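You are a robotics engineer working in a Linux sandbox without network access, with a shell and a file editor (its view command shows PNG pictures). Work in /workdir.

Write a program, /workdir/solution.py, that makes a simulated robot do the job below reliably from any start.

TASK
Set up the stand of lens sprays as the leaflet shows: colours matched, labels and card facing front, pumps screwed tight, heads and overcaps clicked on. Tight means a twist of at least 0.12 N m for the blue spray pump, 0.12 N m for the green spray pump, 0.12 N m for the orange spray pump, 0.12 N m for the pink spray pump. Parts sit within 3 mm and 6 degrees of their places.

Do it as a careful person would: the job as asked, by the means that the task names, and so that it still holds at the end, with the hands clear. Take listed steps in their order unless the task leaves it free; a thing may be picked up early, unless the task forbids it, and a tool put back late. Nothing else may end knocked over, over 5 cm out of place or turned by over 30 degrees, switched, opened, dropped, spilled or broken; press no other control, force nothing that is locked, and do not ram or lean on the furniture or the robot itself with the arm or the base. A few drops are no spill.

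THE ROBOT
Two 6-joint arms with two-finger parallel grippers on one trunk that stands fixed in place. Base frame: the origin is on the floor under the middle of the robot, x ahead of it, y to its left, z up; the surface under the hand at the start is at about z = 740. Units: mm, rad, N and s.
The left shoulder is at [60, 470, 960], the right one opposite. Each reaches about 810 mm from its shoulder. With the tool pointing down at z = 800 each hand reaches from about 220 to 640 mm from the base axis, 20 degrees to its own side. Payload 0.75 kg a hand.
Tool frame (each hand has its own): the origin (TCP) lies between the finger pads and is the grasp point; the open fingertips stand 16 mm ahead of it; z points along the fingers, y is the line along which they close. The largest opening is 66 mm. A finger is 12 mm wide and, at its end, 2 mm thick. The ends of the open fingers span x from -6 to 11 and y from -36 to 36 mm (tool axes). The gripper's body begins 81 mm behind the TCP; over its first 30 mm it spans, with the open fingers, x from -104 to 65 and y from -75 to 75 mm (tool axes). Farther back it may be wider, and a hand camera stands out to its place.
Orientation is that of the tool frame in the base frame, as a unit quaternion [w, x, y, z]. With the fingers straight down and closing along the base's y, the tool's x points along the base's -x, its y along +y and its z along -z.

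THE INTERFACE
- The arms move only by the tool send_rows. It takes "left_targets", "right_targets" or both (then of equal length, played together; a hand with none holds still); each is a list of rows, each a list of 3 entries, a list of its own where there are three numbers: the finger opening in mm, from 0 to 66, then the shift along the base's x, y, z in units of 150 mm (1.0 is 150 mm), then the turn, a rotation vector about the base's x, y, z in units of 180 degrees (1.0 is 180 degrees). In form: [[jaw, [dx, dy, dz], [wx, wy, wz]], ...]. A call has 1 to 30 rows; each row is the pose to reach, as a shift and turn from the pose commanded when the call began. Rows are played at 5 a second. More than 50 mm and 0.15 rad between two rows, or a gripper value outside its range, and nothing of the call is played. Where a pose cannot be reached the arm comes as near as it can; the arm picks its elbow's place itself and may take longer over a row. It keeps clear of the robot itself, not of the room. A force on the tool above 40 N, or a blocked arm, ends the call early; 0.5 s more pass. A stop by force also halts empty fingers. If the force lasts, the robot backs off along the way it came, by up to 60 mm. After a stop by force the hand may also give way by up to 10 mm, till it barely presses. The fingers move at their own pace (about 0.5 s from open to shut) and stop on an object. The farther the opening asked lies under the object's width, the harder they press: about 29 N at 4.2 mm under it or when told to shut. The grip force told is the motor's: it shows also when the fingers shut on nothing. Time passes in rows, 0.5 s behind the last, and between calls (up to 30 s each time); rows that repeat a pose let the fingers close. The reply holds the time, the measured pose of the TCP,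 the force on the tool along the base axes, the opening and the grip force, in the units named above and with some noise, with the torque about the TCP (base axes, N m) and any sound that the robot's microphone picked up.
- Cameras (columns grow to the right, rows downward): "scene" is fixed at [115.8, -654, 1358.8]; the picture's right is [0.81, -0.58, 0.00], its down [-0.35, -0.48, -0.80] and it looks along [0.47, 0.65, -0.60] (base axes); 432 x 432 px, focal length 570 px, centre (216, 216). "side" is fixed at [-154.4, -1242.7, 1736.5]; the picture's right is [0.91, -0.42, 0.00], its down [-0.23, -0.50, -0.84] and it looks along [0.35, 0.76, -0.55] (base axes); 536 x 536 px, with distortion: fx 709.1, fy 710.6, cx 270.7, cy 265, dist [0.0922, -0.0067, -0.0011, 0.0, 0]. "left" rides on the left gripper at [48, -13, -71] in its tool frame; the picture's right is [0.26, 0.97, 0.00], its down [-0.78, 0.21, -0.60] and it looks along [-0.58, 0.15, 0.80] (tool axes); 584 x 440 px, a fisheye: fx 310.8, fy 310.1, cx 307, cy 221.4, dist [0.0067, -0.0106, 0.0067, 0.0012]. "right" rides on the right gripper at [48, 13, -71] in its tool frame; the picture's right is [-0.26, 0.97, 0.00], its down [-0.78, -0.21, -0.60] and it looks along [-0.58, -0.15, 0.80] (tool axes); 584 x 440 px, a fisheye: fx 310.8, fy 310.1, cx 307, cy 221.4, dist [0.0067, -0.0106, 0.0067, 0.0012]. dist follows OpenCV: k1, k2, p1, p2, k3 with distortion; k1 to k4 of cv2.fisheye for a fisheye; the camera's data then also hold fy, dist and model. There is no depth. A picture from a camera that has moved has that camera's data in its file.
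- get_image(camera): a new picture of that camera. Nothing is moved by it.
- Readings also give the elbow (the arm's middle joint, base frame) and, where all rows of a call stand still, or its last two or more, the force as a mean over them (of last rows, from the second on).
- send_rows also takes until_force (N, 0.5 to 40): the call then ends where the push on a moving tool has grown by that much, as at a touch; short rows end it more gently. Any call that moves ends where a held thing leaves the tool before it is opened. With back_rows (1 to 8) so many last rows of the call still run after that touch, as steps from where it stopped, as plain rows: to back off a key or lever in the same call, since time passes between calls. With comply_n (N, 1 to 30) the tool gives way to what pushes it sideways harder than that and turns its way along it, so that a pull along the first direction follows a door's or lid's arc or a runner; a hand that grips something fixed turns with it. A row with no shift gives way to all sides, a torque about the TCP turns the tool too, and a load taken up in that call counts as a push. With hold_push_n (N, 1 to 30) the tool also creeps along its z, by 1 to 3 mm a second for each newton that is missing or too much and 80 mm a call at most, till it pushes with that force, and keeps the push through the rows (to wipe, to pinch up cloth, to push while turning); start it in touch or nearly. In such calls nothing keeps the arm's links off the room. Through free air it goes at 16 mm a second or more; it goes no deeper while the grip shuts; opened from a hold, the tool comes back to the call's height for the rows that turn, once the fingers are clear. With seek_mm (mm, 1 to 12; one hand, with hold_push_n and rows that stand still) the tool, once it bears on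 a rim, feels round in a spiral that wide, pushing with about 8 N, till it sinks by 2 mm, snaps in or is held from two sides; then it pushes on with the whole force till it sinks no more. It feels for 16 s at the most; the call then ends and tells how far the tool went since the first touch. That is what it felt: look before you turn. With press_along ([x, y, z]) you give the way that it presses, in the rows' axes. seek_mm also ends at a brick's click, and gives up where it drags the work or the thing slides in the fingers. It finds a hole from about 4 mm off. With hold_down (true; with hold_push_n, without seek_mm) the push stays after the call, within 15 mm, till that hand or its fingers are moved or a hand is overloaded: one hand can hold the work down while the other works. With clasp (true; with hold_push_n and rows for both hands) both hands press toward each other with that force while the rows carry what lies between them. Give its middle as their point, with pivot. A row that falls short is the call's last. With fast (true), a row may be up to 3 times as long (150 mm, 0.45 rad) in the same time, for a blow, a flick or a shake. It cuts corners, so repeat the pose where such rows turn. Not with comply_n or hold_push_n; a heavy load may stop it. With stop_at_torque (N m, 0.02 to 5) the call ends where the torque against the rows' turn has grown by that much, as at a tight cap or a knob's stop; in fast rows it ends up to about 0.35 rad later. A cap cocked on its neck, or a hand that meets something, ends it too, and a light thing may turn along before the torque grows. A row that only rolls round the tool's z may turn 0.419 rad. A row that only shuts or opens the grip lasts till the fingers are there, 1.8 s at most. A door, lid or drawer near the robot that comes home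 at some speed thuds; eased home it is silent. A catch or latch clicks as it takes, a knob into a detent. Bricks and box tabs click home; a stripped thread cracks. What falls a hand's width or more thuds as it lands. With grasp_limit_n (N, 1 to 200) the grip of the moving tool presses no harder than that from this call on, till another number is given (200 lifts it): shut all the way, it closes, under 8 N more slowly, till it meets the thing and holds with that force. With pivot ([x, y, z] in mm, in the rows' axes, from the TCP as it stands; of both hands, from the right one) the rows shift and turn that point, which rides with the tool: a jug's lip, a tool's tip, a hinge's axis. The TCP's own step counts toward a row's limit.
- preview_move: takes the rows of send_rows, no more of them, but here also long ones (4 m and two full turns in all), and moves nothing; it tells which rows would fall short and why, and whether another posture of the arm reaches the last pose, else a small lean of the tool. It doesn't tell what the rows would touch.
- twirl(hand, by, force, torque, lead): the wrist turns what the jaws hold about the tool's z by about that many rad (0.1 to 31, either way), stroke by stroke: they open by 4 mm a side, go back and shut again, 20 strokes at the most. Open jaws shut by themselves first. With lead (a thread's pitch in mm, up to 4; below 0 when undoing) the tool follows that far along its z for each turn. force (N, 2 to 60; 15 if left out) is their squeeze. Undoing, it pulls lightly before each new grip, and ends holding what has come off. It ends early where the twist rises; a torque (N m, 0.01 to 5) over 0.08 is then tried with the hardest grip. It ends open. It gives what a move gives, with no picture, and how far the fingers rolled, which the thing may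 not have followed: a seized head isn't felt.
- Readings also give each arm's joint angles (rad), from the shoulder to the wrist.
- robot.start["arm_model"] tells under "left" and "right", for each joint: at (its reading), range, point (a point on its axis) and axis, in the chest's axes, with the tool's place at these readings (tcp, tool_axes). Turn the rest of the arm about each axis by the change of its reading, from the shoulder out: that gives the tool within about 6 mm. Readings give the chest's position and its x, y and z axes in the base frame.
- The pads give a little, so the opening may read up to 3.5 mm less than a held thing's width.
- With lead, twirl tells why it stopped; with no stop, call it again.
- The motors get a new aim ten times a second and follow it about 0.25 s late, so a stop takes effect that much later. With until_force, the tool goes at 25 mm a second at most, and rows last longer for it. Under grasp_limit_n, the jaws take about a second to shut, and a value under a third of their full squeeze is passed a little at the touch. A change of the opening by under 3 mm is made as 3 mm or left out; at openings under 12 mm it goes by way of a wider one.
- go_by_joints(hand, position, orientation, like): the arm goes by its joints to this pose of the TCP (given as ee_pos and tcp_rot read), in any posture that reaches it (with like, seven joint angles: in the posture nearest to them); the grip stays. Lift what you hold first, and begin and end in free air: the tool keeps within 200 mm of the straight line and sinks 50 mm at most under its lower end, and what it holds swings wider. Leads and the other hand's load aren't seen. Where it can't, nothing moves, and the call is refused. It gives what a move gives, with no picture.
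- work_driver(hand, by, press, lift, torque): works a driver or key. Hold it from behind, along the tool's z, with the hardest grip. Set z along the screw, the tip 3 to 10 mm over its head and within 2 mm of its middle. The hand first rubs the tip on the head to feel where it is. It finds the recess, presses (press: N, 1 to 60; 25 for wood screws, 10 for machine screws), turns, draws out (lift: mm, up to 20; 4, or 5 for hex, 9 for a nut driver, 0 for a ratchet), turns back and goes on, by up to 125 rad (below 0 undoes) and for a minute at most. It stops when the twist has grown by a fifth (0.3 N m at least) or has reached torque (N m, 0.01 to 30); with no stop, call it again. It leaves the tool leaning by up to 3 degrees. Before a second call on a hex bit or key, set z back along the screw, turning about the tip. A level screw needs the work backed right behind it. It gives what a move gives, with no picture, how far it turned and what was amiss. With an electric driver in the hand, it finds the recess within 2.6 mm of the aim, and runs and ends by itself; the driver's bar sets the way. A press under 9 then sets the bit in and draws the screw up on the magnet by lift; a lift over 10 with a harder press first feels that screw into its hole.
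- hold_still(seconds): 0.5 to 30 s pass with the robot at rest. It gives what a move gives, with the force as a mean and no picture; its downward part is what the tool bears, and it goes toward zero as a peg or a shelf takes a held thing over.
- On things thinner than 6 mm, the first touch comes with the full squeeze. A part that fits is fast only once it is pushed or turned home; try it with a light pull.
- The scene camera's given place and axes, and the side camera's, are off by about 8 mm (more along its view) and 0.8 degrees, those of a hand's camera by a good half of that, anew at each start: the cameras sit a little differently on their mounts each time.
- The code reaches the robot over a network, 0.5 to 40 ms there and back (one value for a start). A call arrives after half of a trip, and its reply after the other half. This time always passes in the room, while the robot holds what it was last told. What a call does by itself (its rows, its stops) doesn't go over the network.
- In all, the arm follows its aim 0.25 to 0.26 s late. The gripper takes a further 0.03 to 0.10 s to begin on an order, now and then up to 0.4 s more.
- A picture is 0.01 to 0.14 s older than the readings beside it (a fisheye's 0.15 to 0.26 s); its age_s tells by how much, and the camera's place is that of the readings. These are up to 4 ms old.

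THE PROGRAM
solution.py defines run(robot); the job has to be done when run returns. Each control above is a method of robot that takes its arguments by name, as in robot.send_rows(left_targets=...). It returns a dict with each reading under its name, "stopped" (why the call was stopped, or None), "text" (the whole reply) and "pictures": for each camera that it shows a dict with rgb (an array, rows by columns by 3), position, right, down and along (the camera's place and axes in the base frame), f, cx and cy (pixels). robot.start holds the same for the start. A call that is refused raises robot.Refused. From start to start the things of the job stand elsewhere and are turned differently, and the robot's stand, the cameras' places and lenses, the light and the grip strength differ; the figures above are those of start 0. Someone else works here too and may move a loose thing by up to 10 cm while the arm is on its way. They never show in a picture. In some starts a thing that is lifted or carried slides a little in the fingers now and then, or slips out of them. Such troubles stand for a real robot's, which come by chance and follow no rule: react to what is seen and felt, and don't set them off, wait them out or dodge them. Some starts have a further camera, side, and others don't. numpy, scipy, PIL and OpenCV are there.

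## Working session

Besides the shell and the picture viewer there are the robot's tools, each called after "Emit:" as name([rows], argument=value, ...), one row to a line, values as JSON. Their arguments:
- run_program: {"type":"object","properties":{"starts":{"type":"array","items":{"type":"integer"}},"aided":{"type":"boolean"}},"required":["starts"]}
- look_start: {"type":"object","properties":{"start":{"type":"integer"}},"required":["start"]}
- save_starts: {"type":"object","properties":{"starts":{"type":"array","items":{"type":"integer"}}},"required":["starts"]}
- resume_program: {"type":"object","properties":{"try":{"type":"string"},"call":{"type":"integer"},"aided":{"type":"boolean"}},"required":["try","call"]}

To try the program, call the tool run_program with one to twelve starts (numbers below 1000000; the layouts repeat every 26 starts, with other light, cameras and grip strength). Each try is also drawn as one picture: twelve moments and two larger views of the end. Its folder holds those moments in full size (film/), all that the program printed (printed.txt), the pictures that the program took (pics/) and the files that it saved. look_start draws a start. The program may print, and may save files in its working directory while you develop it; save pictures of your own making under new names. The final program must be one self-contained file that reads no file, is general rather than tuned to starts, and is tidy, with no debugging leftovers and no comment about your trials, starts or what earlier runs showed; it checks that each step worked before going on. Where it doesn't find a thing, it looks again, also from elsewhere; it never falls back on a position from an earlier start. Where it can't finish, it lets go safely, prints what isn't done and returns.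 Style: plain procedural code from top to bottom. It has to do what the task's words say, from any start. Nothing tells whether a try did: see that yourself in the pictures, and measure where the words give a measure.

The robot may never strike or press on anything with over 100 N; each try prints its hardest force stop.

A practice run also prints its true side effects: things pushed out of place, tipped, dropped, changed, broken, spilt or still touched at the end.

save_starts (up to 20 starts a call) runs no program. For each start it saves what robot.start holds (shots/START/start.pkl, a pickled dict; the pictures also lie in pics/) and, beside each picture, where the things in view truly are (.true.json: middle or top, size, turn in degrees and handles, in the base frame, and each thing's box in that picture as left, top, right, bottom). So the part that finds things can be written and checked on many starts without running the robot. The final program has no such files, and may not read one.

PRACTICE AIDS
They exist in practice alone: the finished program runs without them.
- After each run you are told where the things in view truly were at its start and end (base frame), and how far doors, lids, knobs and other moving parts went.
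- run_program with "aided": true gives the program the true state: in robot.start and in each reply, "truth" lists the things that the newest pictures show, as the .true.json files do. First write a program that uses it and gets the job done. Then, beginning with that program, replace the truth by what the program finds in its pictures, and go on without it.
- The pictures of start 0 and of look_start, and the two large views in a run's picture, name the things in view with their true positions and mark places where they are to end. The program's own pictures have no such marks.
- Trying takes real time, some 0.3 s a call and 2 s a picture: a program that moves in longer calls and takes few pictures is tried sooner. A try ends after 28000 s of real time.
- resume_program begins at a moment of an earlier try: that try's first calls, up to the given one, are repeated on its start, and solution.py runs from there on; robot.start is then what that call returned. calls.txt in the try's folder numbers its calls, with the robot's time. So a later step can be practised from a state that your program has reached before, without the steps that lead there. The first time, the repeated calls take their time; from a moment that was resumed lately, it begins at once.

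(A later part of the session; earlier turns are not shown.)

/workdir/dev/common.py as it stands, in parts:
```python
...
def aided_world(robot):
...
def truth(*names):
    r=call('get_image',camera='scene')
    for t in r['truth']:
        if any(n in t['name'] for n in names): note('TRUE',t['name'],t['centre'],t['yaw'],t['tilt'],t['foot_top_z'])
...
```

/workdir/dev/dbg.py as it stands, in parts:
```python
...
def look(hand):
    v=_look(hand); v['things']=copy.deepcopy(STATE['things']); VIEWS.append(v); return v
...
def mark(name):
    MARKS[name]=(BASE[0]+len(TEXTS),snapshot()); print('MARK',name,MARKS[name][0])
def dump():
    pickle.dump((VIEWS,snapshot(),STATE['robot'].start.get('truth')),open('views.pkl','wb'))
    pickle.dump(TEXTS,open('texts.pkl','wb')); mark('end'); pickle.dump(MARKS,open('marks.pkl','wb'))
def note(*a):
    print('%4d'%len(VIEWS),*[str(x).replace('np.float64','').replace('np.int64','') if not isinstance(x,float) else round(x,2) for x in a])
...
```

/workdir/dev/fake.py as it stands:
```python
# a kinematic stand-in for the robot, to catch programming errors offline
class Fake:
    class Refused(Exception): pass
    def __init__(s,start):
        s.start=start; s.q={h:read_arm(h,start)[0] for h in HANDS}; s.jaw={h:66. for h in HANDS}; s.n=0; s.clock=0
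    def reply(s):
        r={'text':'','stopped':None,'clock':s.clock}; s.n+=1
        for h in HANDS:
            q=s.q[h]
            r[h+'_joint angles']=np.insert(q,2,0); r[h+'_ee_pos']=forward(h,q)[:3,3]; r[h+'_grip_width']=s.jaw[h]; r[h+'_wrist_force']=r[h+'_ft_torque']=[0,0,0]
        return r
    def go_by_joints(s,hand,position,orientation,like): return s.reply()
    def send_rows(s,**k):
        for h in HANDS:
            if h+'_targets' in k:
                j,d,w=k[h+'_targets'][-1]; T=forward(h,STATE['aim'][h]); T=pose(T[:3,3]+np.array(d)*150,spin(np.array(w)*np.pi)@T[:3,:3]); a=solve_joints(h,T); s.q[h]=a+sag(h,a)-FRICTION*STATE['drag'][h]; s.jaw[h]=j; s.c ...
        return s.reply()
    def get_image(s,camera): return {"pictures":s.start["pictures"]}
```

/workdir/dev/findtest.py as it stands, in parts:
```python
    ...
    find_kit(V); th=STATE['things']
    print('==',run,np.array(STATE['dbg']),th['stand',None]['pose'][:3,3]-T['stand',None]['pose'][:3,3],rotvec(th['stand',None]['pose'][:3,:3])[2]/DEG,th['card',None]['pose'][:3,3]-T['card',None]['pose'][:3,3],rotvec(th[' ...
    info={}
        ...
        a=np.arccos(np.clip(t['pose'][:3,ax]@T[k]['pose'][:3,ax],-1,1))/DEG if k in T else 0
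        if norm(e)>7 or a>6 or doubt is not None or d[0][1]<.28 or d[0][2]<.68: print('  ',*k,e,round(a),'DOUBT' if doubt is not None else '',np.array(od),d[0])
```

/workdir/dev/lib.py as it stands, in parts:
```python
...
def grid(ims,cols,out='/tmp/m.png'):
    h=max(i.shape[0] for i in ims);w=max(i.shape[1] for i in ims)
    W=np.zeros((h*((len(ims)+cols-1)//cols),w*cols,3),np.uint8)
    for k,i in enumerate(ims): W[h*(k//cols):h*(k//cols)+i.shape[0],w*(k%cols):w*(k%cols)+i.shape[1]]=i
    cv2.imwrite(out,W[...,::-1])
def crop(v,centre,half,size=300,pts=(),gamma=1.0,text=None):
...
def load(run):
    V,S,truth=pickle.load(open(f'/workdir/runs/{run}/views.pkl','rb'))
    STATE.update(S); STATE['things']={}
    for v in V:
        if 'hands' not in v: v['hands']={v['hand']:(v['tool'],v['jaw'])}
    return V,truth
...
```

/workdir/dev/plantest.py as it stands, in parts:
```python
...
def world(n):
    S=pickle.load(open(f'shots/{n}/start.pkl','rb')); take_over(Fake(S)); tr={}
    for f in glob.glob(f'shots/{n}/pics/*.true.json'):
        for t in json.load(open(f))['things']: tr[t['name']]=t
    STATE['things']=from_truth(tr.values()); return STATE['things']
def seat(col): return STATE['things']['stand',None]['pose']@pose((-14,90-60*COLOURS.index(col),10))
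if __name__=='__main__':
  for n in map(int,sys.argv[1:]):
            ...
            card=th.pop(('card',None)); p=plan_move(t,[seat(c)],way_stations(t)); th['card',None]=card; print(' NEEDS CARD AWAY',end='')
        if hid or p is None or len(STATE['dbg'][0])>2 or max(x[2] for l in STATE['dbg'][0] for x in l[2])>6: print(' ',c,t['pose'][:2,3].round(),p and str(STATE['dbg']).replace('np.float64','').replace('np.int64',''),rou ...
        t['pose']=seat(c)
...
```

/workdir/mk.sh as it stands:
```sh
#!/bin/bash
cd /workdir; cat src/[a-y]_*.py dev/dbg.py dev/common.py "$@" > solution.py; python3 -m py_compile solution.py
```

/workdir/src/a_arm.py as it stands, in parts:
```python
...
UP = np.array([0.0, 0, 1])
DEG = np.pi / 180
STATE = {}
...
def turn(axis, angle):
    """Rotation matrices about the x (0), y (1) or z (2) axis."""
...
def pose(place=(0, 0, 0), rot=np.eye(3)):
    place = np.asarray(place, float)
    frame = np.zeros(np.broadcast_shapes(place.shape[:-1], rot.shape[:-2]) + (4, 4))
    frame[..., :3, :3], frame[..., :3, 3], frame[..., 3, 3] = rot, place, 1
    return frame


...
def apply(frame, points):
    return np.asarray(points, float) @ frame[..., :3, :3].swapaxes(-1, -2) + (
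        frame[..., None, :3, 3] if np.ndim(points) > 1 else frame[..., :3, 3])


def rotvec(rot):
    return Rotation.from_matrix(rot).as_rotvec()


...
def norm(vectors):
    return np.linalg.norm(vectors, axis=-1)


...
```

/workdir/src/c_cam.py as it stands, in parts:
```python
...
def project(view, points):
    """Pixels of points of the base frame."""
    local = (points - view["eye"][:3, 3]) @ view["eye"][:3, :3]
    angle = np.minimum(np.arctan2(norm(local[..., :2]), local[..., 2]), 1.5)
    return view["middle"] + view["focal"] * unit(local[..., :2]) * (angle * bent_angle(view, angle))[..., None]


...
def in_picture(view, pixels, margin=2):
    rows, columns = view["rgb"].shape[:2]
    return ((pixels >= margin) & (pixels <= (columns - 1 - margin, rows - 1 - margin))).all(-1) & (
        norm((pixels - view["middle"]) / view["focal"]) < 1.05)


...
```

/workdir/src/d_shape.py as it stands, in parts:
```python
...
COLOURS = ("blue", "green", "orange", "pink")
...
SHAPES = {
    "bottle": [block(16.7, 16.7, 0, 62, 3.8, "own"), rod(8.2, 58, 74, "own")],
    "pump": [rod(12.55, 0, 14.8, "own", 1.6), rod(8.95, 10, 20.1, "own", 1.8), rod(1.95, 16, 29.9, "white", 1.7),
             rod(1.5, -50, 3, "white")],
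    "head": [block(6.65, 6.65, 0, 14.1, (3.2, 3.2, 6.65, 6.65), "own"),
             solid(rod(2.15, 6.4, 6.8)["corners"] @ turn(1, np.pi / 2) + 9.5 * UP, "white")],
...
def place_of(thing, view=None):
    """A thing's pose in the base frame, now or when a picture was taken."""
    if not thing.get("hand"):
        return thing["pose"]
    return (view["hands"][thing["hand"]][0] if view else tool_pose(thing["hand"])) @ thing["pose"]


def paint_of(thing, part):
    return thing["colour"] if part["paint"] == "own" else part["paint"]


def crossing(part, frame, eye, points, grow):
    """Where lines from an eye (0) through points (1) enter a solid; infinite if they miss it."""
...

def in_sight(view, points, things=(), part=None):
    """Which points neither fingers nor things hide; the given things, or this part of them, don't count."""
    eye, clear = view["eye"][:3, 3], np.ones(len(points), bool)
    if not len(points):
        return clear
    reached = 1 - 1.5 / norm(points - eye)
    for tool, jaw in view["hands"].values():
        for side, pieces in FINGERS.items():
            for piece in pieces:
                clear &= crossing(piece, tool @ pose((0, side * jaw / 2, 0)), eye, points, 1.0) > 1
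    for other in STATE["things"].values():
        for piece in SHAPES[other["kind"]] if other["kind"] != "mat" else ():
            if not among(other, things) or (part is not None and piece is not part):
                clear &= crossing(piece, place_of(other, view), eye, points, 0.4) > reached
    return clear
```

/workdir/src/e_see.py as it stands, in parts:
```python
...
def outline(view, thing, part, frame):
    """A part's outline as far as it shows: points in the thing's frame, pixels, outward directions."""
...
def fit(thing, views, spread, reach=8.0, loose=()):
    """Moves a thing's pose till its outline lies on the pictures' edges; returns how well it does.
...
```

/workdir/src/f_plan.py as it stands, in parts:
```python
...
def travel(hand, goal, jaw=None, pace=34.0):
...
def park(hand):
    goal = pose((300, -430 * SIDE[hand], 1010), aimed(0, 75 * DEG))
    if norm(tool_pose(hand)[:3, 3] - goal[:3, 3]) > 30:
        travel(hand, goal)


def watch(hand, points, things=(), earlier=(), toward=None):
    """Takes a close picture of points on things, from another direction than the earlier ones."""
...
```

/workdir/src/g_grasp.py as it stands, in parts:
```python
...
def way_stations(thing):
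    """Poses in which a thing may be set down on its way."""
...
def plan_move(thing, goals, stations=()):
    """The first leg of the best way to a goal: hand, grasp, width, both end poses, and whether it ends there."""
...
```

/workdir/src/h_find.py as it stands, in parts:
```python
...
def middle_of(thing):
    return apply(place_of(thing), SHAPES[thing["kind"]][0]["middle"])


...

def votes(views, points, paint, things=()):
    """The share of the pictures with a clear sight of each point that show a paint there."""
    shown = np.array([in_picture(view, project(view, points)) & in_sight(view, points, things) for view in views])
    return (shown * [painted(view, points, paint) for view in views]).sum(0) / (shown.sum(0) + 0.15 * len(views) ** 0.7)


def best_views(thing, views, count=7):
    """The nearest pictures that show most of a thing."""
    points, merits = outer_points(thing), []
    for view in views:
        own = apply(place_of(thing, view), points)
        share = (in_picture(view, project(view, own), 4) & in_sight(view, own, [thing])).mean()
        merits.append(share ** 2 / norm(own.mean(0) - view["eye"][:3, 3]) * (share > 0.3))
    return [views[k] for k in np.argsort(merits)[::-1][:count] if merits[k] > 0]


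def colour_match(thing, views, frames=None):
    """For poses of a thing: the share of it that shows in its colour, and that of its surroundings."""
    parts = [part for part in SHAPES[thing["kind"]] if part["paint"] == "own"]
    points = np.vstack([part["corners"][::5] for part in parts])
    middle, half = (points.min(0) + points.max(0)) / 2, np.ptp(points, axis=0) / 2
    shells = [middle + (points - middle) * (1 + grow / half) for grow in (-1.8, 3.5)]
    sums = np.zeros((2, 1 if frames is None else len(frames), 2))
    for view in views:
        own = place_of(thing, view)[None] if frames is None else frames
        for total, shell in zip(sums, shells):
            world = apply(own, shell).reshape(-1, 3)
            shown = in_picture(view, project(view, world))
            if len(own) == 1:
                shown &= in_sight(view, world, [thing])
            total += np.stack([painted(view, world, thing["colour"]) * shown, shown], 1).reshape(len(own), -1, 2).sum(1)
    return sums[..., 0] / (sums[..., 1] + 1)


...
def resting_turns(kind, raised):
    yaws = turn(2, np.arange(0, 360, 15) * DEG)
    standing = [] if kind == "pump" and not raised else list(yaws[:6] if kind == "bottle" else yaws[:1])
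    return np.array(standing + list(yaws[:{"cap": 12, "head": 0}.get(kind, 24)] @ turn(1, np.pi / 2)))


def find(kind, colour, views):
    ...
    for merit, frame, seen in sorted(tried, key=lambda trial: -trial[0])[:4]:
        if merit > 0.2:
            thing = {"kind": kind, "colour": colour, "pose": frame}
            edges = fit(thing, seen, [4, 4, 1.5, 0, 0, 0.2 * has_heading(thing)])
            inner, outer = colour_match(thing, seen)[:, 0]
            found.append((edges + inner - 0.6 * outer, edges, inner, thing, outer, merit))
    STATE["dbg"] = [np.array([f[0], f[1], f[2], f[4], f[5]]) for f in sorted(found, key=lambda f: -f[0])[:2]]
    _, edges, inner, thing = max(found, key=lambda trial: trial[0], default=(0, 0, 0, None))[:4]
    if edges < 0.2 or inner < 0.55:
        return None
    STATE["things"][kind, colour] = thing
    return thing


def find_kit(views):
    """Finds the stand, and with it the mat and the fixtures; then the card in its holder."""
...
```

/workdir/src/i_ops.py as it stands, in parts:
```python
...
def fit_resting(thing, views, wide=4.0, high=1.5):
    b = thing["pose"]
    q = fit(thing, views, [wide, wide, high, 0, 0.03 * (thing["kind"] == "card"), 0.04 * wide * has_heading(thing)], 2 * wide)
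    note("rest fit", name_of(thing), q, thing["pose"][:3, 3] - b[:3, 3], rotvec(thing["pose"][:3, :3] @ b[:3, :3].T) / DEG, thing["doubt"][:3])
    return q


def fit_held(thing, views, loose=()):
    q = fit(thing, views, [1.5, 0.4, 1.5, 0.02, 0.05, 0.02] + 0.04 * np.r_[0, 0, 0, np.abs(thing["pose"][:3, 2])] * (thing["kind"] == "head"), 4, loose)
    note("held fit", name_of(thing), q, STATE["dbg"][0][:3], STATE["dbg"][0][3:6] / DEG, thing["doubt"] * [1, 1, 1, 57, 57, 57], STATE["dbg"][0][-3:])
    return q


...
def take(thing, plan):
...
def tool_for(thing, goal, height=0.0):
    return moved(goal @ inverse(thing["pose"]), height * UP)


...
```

```bash
cd /workdir && cat > /tmp/p.py <<'EOF'
src=open('/workdir/dev/plantest.py').read(); exec(src[:src.index("if __name__")])
for n in map(int,sys.argv[1:]):
    th=world(n); card=th['card',None]; home=card['pose']; slot=th['stand',None]['pose']@pose((30,0,10))
    f=lambda p:p and str(STATE['dbg']).replace('np.float64','').replace('np.int64','').replace('.0','')
    hid=[c for c in COLOURS if th['bottle',c]['pose'][0,3]>home[0,3]][0]; t=th['bottle',hid]
    print('==',n,home[:2,3],hid,middle_of(t).round())
    for c in COLOURS:
        if c!=hid: th['bottle',c]['pose']=seat(c)
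    print('  direct',f(plan_move(t,[seat(hid)],way_stations(t))))
    print('  card',f(plan_move(card,[slot]))); card['pose']=slot
    print('  bottle',f(plan_move(t,[seat(hid)],way_stations(t))))
EOF
export OMP_NUM_THREADS=1 OPENBLAS_NUM_THREADS=1; python3 /tmp/p.py 0 1 3 7 11 > /tmp/a.txt 2>&1 & python3 /tmp/p.py 18 20 21 22 23 > /tmp/b.txt 2>&1; wait; cat /tmp/a.txt /tmp/b.txt
```

```text
== 0 [640. 180.] green [707. 158. 757.]
  direct None
  card ([('left', (3), [([-90, 30], '', 4.1), ([-90, 30], '', 2)])], (0))
  bottle ([('left', (33.5), [([-53, 50], '', 12.4), ([60, 50], '', 2.7)]), ('left', (33.5), [([-120, 45], 'F', 3.5), ([0, 45], '', 0.5)])], (7))
== 1 [590. 130.] pink [642. 106. 771.]
  direct None
  card ([('left', (3), [([-90, 40], '', 1.8), ([-90, 40], '', 1.7)])], (0))
  bottle ([('left', (33.5), [([-28, 50], '', 0.7), ([-120, 50], '', 0.2)]), ('right', (33.5), [([150, 55], '', 0), ([0, 55], '', 0)])], (0))
== 3 [590. 130.] pink [641. 158. 771.]
  direct None
  card ([('left', (3), [([-90, 40], '', 1.8), ([-90, 40], '', 1.7)])], (0))
  bottle ([('left', (33.5), [([-13, 55], '', 0.2), ([-30, 55], '', 0)]), ('right', (33.5), [([150, 55], '', 0), ([0, 55], '', 0)])], (0))
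== 7 [640. 180.] green [707. 187. 771.]
  direct None
  card ([('left', (3), [([-90, 30], '', 4.1), ([-90, 30], '', 2)])], (0))
  bottle ([('left', (33.5), [([-2, 45], '', 7.3), ([30, 45], '', 0.5)]), ('left', (33.5), [([-150, 55], '', 0), ([0, 55], '', 0)])], (-7))
== 11 [590. 230.] pink [683. 174. 771.]
  direct None
  card ([('left', (3), [([-90, 60], '', 0.3), ([-90, 60], '', 0.1)])], (0))
  bottle ([('left', (16.5), [([-46, 45], '', 4.7), ([30, 45], '', 3.5)]), ('right', (33.5), [([-30, 55], '', 0.2), ([0, 55], '', 0)])], (0))
== 18 [640. 130.] green [713. 164. 757.]
  direct None
  card ([('left', (3), [([-90, 30], '', 6.2), ([-90, 30], '', 2.6)])], (0))
  bottle ([('left', (33.5), [([8, 40], '', 7.5), ([-120, 40], '', 3.5)]), ('left', (33.5), [([60, 45], '', 0.5), ([-0, 45], 'F', 4)])], (0))
== 20 [640. 230.] green [727. 229. 771.]
  direct None
  card ([('left', (3), [([-90, 40], '', 3.7), ([-90, 40], '', 1.7)])], (0))
  bottle ([('left', (16.5), [([-42, 45], '', 6.1), ([45, 45], '', 5.9)])], (0))
== 21 [590.  80.] green [668.  86. 771.]
  direct None
  card ([('left', (3), [([-90, 30], '', 2.2), ([-90, 30], '', 2.1)])], (0))
  bottle ([('left', (33.5), [([-46, 40], '', 3), ([-90, 40], '', 1)]), ('right', (33.5), [([90, 55], '', 0), ([0, 55], '', 0)])], (0))
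== 22 [590. 180.] orange [675. 150. 771.]
  direct None
  card ([('left', (3), [([-90, 60], '', 0.8), ([-90, 60], '', 1.3)])], (0))
  bottle ([('left', (16.5), [([-32, 55], '', 5.2), ([-30, 55], '', 2.5)])], (0))
== 23 [590. 130.] pink [670. 170. 771.]
  direct None
  card ([('left', (3), [([-90, 40], '', 1.8), ([-90, 40], '', 1.7)])], (0))
  bottle ([('left', (33.5), [([-41, 50], '', 0.6), ([-30, 50], '', 0.2)]), ('right', (33.5), [([150, 55], '', 0), ([0, 55], '', 0)])], (0))
```

```bash
cd /workdir && python3 - <<'EOF'
s=open('src/d_shape.py').read()
s=s.replace('''def in_sight(view, points, things=(), part=None):
    """Which points neither fingers nor things hide; the given things, or this part of them, don't count."""''','''def in_sight(view, points, things=(), part=None, paint=None):
    """Which points neither fingers nor things hide; the given things, or this part of them, don't count.

    With a paint, things of that paint also hide the points that lie before them.
    """''')
s=s.replace('''                clear &= crossing(piece, place_of(other, view), eye, points, 0.4) > reached
''','''                alike = paint is not None and paint_of(other, piece) == paint
                enter = crossing(piece, place_of(other, view), eye, points, 3.0 if alike else 0.4)
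                clear &= np.isinf(enter) if alike else enter > reached
''')
open('src/d_shape.py','w').write(s)
s=open('src/h_find.py').read()
s=s.replace("in_sight(view, points, things) for view in views])\n    return (shown","in_sight(view, points, paint=paint) for view in views])\n    return (shown").replace("def votes(views, points, paint, things=()):","def votes(views, points, paint):")
s=s.replace("shown &= in_sight(view, world, [thing])","shown &= in_sight(view, world, [thing], paint=thing[\"colour\"])")
s=s.replace("(in_picture(view, project(view, own), 4) & in_sight(view, own, [thing])).mean()","(in_picture(view, project(view, own), 4) & in_sight(view, own, [thing])).mean()")
s=s.replace("""    standing = [] if kind == "pump" and not raised else list(yaws[:6] if kind == "bottle" else yaws[:1])
    return np.array(standing + list(yaws[:{"cap": 12, "head": 0}.get(kind, 24)] @ turn(1, np.pi / 2)))""","""    standing, lying = {"bottle": (6, 24), "pump": (1, 0) if raised else (0, 24), "head": (1, 0), "cap": (1, 12)}[kind]
    return np.vstack([yaws[:standing], yaws[:lying] @ turn(1, np.pi / 2)])""")
s=s.replace("return sums[..., 0] / (sums[..., 1] + 1)","return sums[..., 0] / (sums[..., 1] + 0.15 * len(points))")
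s=s.replace("if edges < 0.2 or inner < 0.55:","if edges < 0.2 or inner < 0.55:")
open('src/h_find.py','w').write(s)
s=open('dev/findtest.py').read()
s=s.replace("if norm(e)>7 or a>6 or doubt is not None or d[0][1]<.28 or d[0][2]<.68:","if norm(e)>13 or (a>6 and doubt is None) or d[0][1]<.28 or d[0][2]<.66:")
s=s.replace("print('==',run,np.array(STATE['dbg']),","print('==',run) or (np.array(STATE['dbg']),")
open('dev/findtest.py','w').write(s)
EOF
cat > dev/e11.py <<'EOF'
def run(robot):
  try:
    th=aided_world(robot); card=th['card',None]; stand=th['stand',None]; home=card['pose']; mark('start')
    slot=stand['pose']@pose((30,0,10))
    p=plan_move(card,[slot]); note('plan',STATE['dbg']); h=p['hand']
    take(card,p); truth('card'); mark('taken')
    v=watch('right',apply(place_of(card),[[0,-110,0],[0,-50,60]]),[card],toward=(-1,-.3,.5))
    if v: fit_held(card,[look(h),v],[v])
    park('right')
    travel(h,tool_for(card,slot,45)); own=look(h); truth('card')
    fit_resting(stand,[own],2.5,2.5); fit_held(card,[own])
    v=watch('right',apply(stand['pose'],[[30,-110,30],[30,-110,70],[30,-135,30],[30,-80,60]]),[card,stand],toward=(-1,-1,.7))
    if v:
        note(fit(stand,[v],[0]*6,8,[v]),STATE['dbg'][0][-3:]); fit_held(card,[own,v])
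    note('card',place_of(card)[:3,3],rotvec(place_of(card)[:3,:3])/DEG,stand['pose'][:3,3],rotvec(stand['pose'][:3,:3])/DEG); mark('over')
    watch('right',apply(stand['pose'],[[118,45,18],[118,100,18]]),[th['fixtures',None]],toward=(-.3,-1,1))
  finally: dump()
EOF
./mk.sh dev/e11.py; export OMP_NUM_THREADS=1 OPENBLAS_NUM_THREADS=1; (python3 dev/findtest.py 017_start{0,1,4,6,7,9} > /tmp/a.txt 2>&1; python3 dev/findtest.py 017_start{11,13,15,18,20,25} > /tmp/b.txt 2>&1) > /dev/null 2>&1 &
```

```text
(no output)
```

Emit:
run_program(starts=[1,15,22], aided=true)

```text
start 1: the program ran to its end; ended at 113 s after 75 calls; force stops 0; side effects: sp header is still touched; picture: runs/018_start1/film.png
truly, at the start (base frame, mm): blue atomiser bottle middle [379.0, -32.0, 786.0], turned 36.0 degrees; green atomiser bottle middle [542.0, 234.0, 786.0], turned 116.0 degrees; orange atomiser bottle middle [311.0, 5.0, 786.0], turned -18.0 degrees; pink atomiser bottle middle [642.0, 106.0, 777.0], turned 152.0 degrees; header card middle [590.0, 130.0, 835.0], turned -90.0 degrees; blue spray pump middle [588.0, -165.0, 795.0], turned -90.0 degrees; blue spray head middle [443.0, -285.0, 756.0], turned -90.0 degrees; blue overcap middle [385.0, -235.0, 760.0], turned 149.0 degrees; green spray pump middle [588.0, -285.0, 795.0], turned -90.0 degrees; green spray head middle [486.0, -295.0, 756.0], turned 112.0 degrees; green overcap middle [323.0, -220.0, 762.0], turned -90.0 degrees; orange spray pump middle [588.0, -105.0, 795.0], turned -90.0 degrees; orange spray head middle [443.0, -220.0, 756.0], turned -90.0 degrees; orange overcap middle [383.0, -285.0, 762.0], turned -90.0 degrees; pink spray pump middle [588.0, -225.0, 795.0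], turned -90.0 degrees; pink spray head middle [503.0, -220.0, 756.0], turned -90.0 degrees
truly, at the end (base frame, mm): blue atomiser bottle middle [377.0, -31.0, 786.0], turned 36.0 degrees; green atomiser bottle middle [538.0, 236.0, 786.0], turned 117.0 degrees; orange atomiser bottle middle [308.0, 5.0, 786.0], turned -18.0 degrees; pink atomiser bottle middle [642.0, 106.0, 777.0], turned 152.0 degrees; header card middle [498.0, -30.0, 890.0], turned -91.0 degrees; blue spray pump middle [587.0, -163.0, 795.0], turned -90.0 degrees; blue spray head middle [443.0, -284.0, 756.0], turned -90.0 degrees; blue overcap middle [385.0, -234.0, 760.0], turned 149.0 degrees; green spray pump middle [588.0, -283.0, 795.0], turned -90.0 degrees; green spray head middle [486.0, -293.0, 756.0], turned 112.0 degrees; green overcap middle [322.0, -220.0, 762.0], turned -90.0 degrees; orange spray pump middle [586.0, -103.0, 795.0], turned -90.0 degrees; orange spray head middle [442.0, -219.0, 756.0], turned -90.0 degrees; orange overcap middle [383.0, -284.0, 762.0], turned -90.0 degrees; pink spray pump middle [587.0, -223.0, 795.0], turned -90.0 degrees; pink spray head middle [502.0, -218.0, 756.0], turned -90.0 degrees
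MARK start 49
  22 plan ([('left', (3), [([-90.0, 40.0], '', 1.9), ([-91.0, 40.0], '', 1.8)])], (0))
  23 rest fit card 0.24 [-1.1   0.03 -0.09] [ 0.   -0.54  0.61] [1.67 3.98 1.46]
  24 rest fit card 0.12 [ 0.08  0.01 -0.06] [-0.   -0.04 -0.02] [1.34 1.99 1.31]
  24 width 2.2 24.2
  25 held fit card 0.0 [-0.01  0.   -0.01] [-0.01  0.12  0.01] [1.45 0.4  1.44 0.91 0.9  1.14] [0. 0. 0.]
  25 TRUE header card [585.0, 130.0, 860.0] -89.0 3 [771.0, 949.0]
MARK taken 60
  27 held fit card 0.22 [ 0.02 -0.09  0.77] [-0.97  1.99  0.56] [0.68 0.33 0.71 0.17 0.12 0.21] [-5.4  -1.81 -0.21]
  28 TRUE header card [498.0, -31.0, 890.0] -91.0 1 [804.0, 976.0]
  28 rest fit stand 0.87 [-1.6  -0.44  1.1 ] [-0.    0.    0.74] [1.93 2.02 1.51]
  28 held fit card 0.2 [-0.12  0.01 -0.09] [-0.01 -0.2   0.09] [1.44 0.38 0.65 0.25 0.66 1.02] [ 0. -0.  0.]
  29 0.4 [-2.02  2.34 -1.51]
  29 held fit card 0.39 [-0.12  0.05  0.14] [ 1.3  -0.51  0.36] [0.36 0.2  0.24 0.13 0.12 0.24] [ 0.32 -0.08 -0.  ]
  29 card [501.85 -40.61 803.58] [-0.85  0.72 -2.71] [474.66 -38.32 749.62] [-0.   0.  -0.4]
MARK over 71
MARK end 75

start 15: the program crashed; ended at 64 s after 49 calls; force stops 0; side effects: none; picture: runs/018_start15/film.png
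truly, at the start (base frame, mm): blue atomiser bottle middle [468.0, 144.0, 786.0], turned -173.0 degrees; green atomiser bottle middle [489.0, -92.0, 786.0], turned -110.0 degrees; orange atomiser bottle middle [387.0, -52.0, 786.0], turned -94.0 degrees; pink atomiser bottle middle [481.0, -20.0, 786.0], turned 65.0 degrees; header card middle [690.0, 80.0, 835.0], turned -90.0 degrees; blue spray pump middle [688.0, -215.0, 795.0], turned -90.0 degrees; blue spray head middle [542.0, -353.0, 756.0], turned 20.0 degrees; blue overcap middle [469.0, -270.0, 760.0], turned -161.0 degrees; green spray pump middle [688.0, -335.0, 795.0], turned -90.0 degrees; green spray head middle [587.0, -347.0, 756.0], turned 170.0 degrees; green overcap middle [407.0, -271.0, 760.0], turned -55.0 degrees; orange spray pump middle [688.0, -155.0, 795.0], turned -90.0 degrees; orange spray head middle [543.0, -270.0, 756.0], turned -90.0 degrees; orange overcap middle [483.0, -335.0, 762.0], turned -90.0 degrees; pink spray pump middle [688.0, -275.0, 795.0], turned -90.0 degrees; pink spray head middle [584.0, -263.0, 756.0], turned -4.0 degrees
truly, at the end (base frame, mm): blue atomiser bottle middle [468.0, 144.0, 786.0], turned -173.0 degrees; green atomiser bottle middle [489.0, -92.0, 786.0], turned -110.0 degrees; orange atomiser bottle middle [387.0, -52.0, 786.0], turned -94.0 degrees; pink atomiser bottle middle [481.0, -20.0, 786.0], turned 65.0 degrees; header card middle [690.0, 80.0, 835.0], turned -90.0 degrees; blue spray pump middle [688.0, -215.0, 795.0], turned -90.0 degrees; blue spray head middle [542.0, -353.0, 756.0], turned 20.0 degrees; blue overcap middle [469.0, -270.0, 760.0], turned -161.0 degrees; green spray pump middle [688.0, -335.0, 795.0],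 turned -90.0 degrees; green spray head middle [587.0, -347.0, 756.0], turned 170.0 degrees; green overcap middle [407.0, -271.0, 760.0], turned -55.0 degrees; orange spray pump middle [688.0, -155.0, 795.0], turned -90.0 degrees; orange spray head middle [543.0, -270.0, 756.0], turned -90.0 degrees; orange overcap middle [483.0, -335.0, 762.0], turned -90.0 degrees; pink spray pump middle [688.0, -275.0, 795.0], turned -90.0 degrees; pink spray head middle [584.0, -263.0, 756.0], turned -4.0 degrees
MARK start 49
  22 plan (array([ 4.71, -2.97,  0.67,  0.  ,  0.  , -0.01, -0.13,  0.  ,  0.  ,  0.  , -0.05, -0.07, -0.08,  0.17, -0.14,  0.17,  0.33,  0.02,  0.26, -0.35, -1.03, -0.13, -0.05,
       -0.12, -0.03, -0.11, -0.18, -0.09, -0.67, -0.57, -0.25,  0.16,  0.22,  0.16,  0.05, -0.17,  0.24, -0.43, -0.  , -0.16, -0.08,  0.01, -0.11,  0.05, -0.19, -0.29,
        0.31,  0.2 ,  0.31,  0.15,  0.33,  0.05, -0.  ,  0.57, -0.1 ,  0.25,  0.16,  0.19,  0.03, -0.02,  0.01,  0.07,  0.79, -0.44,  0.08, -0.15,  0.05,  0.06,  0.17,
        0.19,  0.06,  0.13,  0.05]), 1796)
MARK end 49
Traceback (most recent call last):
  File "solution.py", line 1398, in run
    p=plan_move(card,[slot]); note('plan',STATE['dbg']); h=p['hand']
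                                                           ~^^^^^^^^
TypeError: 'NoneType' object is not subscriptable

start 22: the program ran to its end; ended at 120 s after 77 calls; force stops 0; side effects: sp header is still touched; picture: runs/018_start22/film.png
truly, at the start (base frame, mm): blue atomiser bottle middle [517.0, 298.0, 786.0], turned -155.0 degrees; green atomiser bottle middle [356.0, 103.0, 786.0], turned -37.0 degrees; orange atomiser bottle middle [675.0, 150.0, 777.0], turned -92.0 degrees; pink atomiser bottle middle [291.0, 74.0, 786.0], turned -39.0 degrees; header card middle [590.0, 180.0, 835.0], turned -90.0 degrees; blue spray pump middle [588.0, -115.0, 795.0], turned -90.0 degrees; blue spray head middle [443.0, -223.0, 756.0], turned 153.0 degrees; blue overcap middle [383.0, -170.0, 762.0], turned -90.0 degrees; green spray pump middle [588.0, -235.0, 795.0], turned -90.0 degrees; green spray head middle [503.0, -235.0, 756.0], turned -90.0 degrees; green overcap middle [323.0, -170.0, 762.0], turned -90.0 degrees; orange spray pump middle [588.0, -55.0, 795.0], turned -90.0 degrees; orange spray head middle [443.0, -170.0, 756.0], turned -90.0 degrees; orange overcap middle [383.0, -235.0, 762.0], turned -90.0 degrees; pink spray pump middle [588.0, -175.0, 795.0], turned -90.0 degrees; pink spray head middle [503.0, -170.0, 756.0], turned -90.0 degrees
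truly, at the end (base frame, mm): blue atomiser bottle middle [517.0, 298.0, 786.0], turned -155.0 degrees; green atomiser bottle middle [356.0, 103.0, 786.0], turned -37.0 degrees; orange atomiser bottle middle [675.0, 150.0, 777.0], turned -92.0 degrees; pink atomiser bottle middle [291.0, 74.0, 786.0], turned -39.0 degrees; header card middle [501.0, 18.0, 896.0], turned -90.0 degrees; blue spray pump middle [588.0, -115.0, 795.0], turned -90.0 degrees; blue spray head middle [443.0, -223.0, 756.0], turned 153.0 degrees; blue overcap middle [383.0, -170.0, 762.0], turned -90.0 degrees; green spray pump middle [588.0, -235.0, 795.0], turned -90.0 degrees; green spray head middle [503.0, -235.0, 756.0], turned -90.0 degrees; green overcap middle [323.0, -170.0, 762.0], turned -90.0 degrees; orange spray pump middle [588.0, -55.0, 795.0], turned -90.0 degrees; orange spray head middle [443.0, -170.0, 756.0], turned -90.0 degrees; orange overcap middle [383.0, -235.0, 762.0], turned -90.0 degrees; pink spray pump middle [588.0, -175.0, 795.0], turned -90.0 degrees; pink spray head middle [503.0, -170.0, 756.0], turned -90.0 degrees
MARK start 49
  22 plan ([('left', (3), [([-88.0, 60.0], '', 0.7), ([-90.0, 60.0], '', 1.9)])], (0))
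  23 rest fit card 0.32 [-0.19 -0.01 -0.01] [ 0.   -0.09 -0.35] [2.19 4.   1.49]
  24 rest fit card 0.26 [ 1.69  0.21 -0.2 ] [-0.   -0.61  0.06] [0.44 1.9  1.38]
  24 width 2.0 33.6
  25 held fit card 0.39 [-0.26  0.09 -0.38] [-0.19 -0.01  0.1 ] [1.36 0.34 1.12 0.21 0.64 0.47] [ 0.01 -0.    0.  ]
  25 TRUE header card [589.0, 180.0, 864.0] -91.0 1 [778.0, 949.0]
MARK taken 60
  27 held fit card 0.52 [0.06 0.06 0.41] [ 0.36 -0.17  0.2 ] [1.15 0.3  0.89 0.17 0.08 0.14] [-1.51 -0.42 -1.44]
  28 TRUE header card [500.0, 18.0, 896.0] -90.0 0 [811.0, 981.0]
  28 rest fit stand 0.94 [ 1.54  1.1  -1.36] [ 0.   -0.    0.15] [1.   1.7  1.84]
  28 held fit card 0.4 [-0.01  0.   -0.02] [-0.01 -0.11 -0.09] [1.35 0.34 1.11 0.21 0.58 0.44] [ 0. -0.  0.]
  29 0.55 [-1.83 -0.62  2.13]
  29 held fit card 0.35 [-0.66  0.2   0.68] [ 0.01 -0.03  0.1 ] [0.71 0.17 0.51 0.1  0.16 0.19] [ 0.39 -0.07  0.12]
  29 card [501.7   15.58 812.66] [-0.07  0.23 -0.31] [476.23  19.36 752.21] [ 0.   -0.    0.03]
MARK over 73
MARK end 77
```

```bash
cd /workdir && cat >> dev/lib.py <<'EOF'
def overlay(v,keys,scale=1.0,gamma=.8):
    STATE['things']=v['things']; im=cv2.resize(v['rgb'],None,fx=scale,fy=scale,interpolation=cv2.INTER_CUBIC if scale>1 else cv2.INTER_AREA); im=((im/255.)**gamma*255).astype(np.uint8)
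    for k,t in v['things'].items():
        if k in keys or k[0] in keys:
            for p in SHAPES[t['kind']]:
                for px in outline(v,t,p,place_of(t,v))[1]: cv2.circle(im,tuple(np.round((px+.5)*scale*8-4).astype(int)),6,(255,0,0),-1,shift=3)
    return np.ascontiguousarray(im[::-1,::-1])
EOF
cat > /tmp/v.py <<'EOF'
exec(open('/workdir/dev/lib.py').read())
ims=[]
for run in ('018_start1','018_start22'):
    V,tr=load(run); ims+=[overlay(v,['card'],.8) for v in V[22:30]]
grid(ims,4)
EOF
python3 /tmp/v.py; cat /tmp/a.txt /tmp/b.txt
```

```text
== 017_start0
  MISSING ('bottle', 'green') [array([0.56, 0.28, 0.51, 0.38, 0.24]), array([0.52, 0.26, 0.49, 0.38, 0.26])] [707. 158. 757.]
== 017_start1
  MISSING ('bottle', 'pink') [array([0.77, 0.44, 0.48, 0.26, 0.36]), array([0.42, 0.21, 0.27, 0.09, 0.42])] [642. 106. 771.]
== 017_start4
== 017_start6
   bottle orange [ 7.03 -8.41  7.33] 1 DOUBT [0. 0.] [0.99 0.41 0.83 0.43 0.55]
== 017_start7
   bottle green [ 20.35  14.72 -10.18] 90 DOUBT [0. 0.] [0.62 0.28 0.59 0.43 0.23]
== 017_start9
```

View /tmp/m.png

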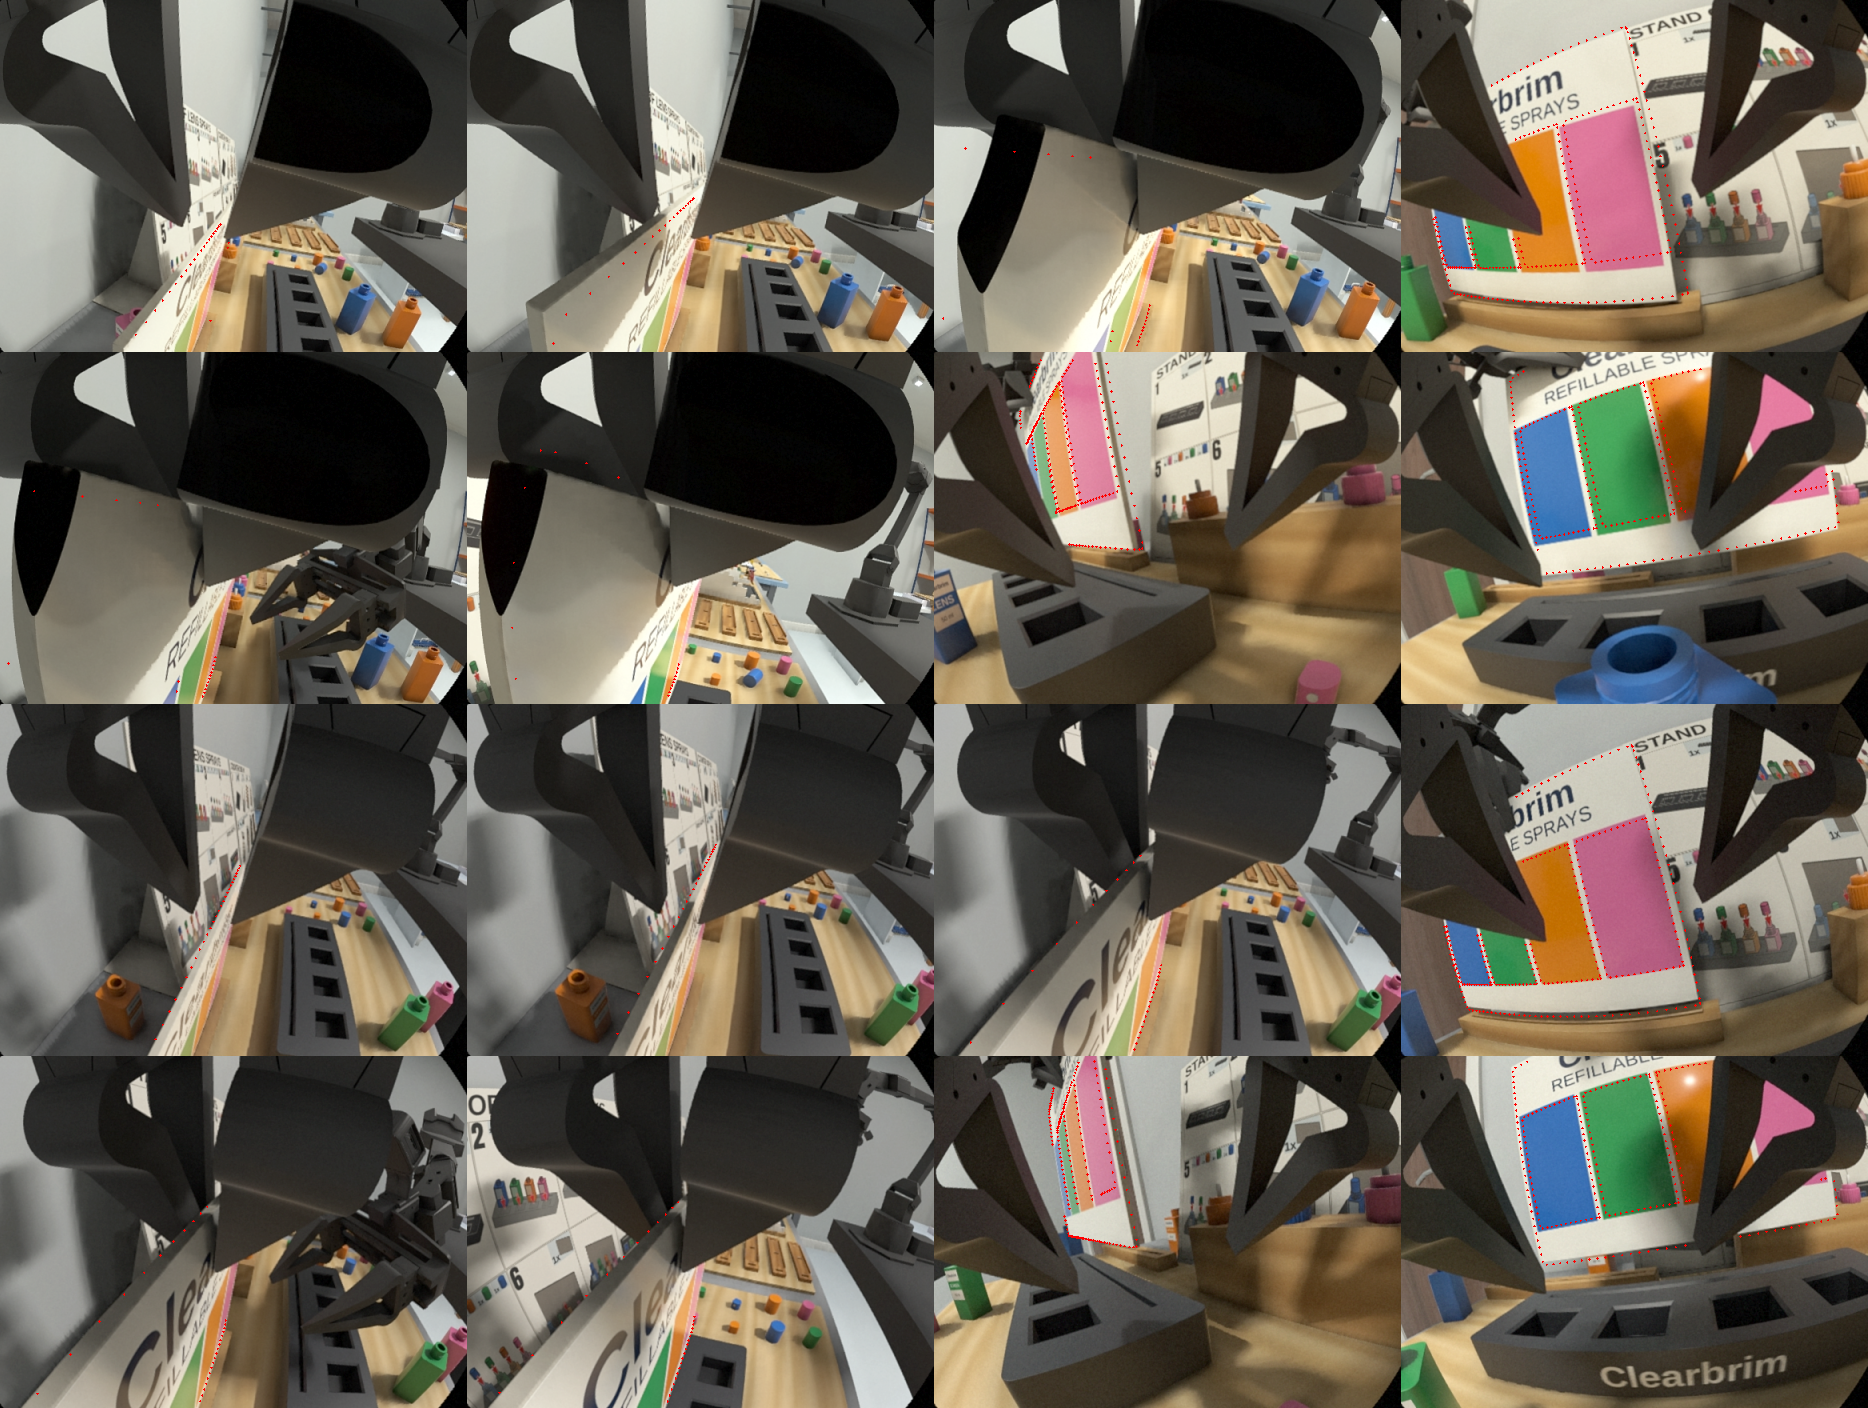

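```bash
cd /workdir && cat /tmp/b.txt; cat > /tmp/v.py <<'EOF'
exec(open('/workdir/dev/lib.py').read())
ims=[]
for run,ks in (('018_start22',[25,29]),('018_start1',[25])):
    V,tr=load(run)
    for k in ks:
        v=V[k]; S=v['things']['stand',None]['pose']
        ims.append(crop(v,project(v,apply(S,(118,50,18))),55,440,gamma=.8))
for run in ('017_start15','017_start25','017_start6'):
    V,tr=load(run); find_kit(V); S=STATE['things']['stand',None]['pose']
    for y in (45,275):
        P=apply(S,(118,y,18)); vs=[v for v in V if in_picture(v,project(v,P),25) and in_sight(v,P[None]+3*UP,[STATE['things']['card',None]]).all()]
        v=min(vs,key=lambda v:norm(v['eye'][:3,3]-P)); ims.append(crop(v,project(v,P),35,440,gamma=.8,text=y))
grid(ims,3)
for n in range(26):
    import json
    for t in json.load(open(f'shots/{n}/pics/000_scene.true.json'))['things']:
        if 'card' in t['name']: print(t['tilt'],t['centre'][0],t['foot_top_z'],end='; ')
EOF
python3 /tmp/v.py
```

```text
== 017_start11
  MISSING ('bottle', 'pink') [array([0.55, 0.17, 0.48, 0.17, 0.44]), array([0.5 , 0.13, 0.58, 0.35, 0.38])] [683. 174. 771.]
== 017_start13
== 017_start15
== 017_start18
  MISSING ('bottle', 'green') [array([0.45, 0.19, 0.49, 0.39, 0.34])] [713. 164. 757.]
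== 017_start20
  MISSING ('bottle', 'green') [array([0.53, 0.29, 0.42, 0.31, 0.35]), array([0.44, 0.19, 0.48, 0.39, 0.33])] [727. 229. 771.]
== 017_start25
   bottle orange [-0.13 -2.29 -0.31] 0  [3.75 0.  ] [0.72 0.32 0.65 0.41 0.42]
   head orange [-0.35 -0.98 -0.33] 2  [5.18 0.  ] [0.98 0.46 0.61 0.15 0.45]
2 640.0 [750.0, 920.0]; 2 590.0 [750.0, 920.0]; 2 590.0 [750.0, 920.0]; 2 590.0 [750.0, 920.0]; 2 590.0 [750.0, 920.0]; 2 590.0 [750.0, 920.0]; 2 690.0 [750.0, 920.0]; 2 640.0 [750.0, 920.0]; 2 590.0 [750.0, 920.0]; 2 590.0 [750.0, 920.0]; 2 590.0 [750.0, 920.0]; 2 590.0 [750.0, 920.0]; 2 640.0 [750.0, 920.0]; 2 590.0 [750.0, 920.0]; 2 690.0 [750.0, 920.0]; 2 690.0 [750.0, 920.0]; 2 590.0 [750.0, 920.0]; 2 590.0 [750.0, 920.0]; 2 640.0 [750.0, 920.0]; 2 690.0 [750.0, 920.0]; 2 640.0 [750.0, 920.0]; 2 590.0 [750.0, 920.0]; 2 590.0 [750.0, 920.0]; 2 590.0 [750.0, 920.0]; 2 640.0 [750.0, 920.0]; 2 640.0 [750.0, 920.0]; 
```

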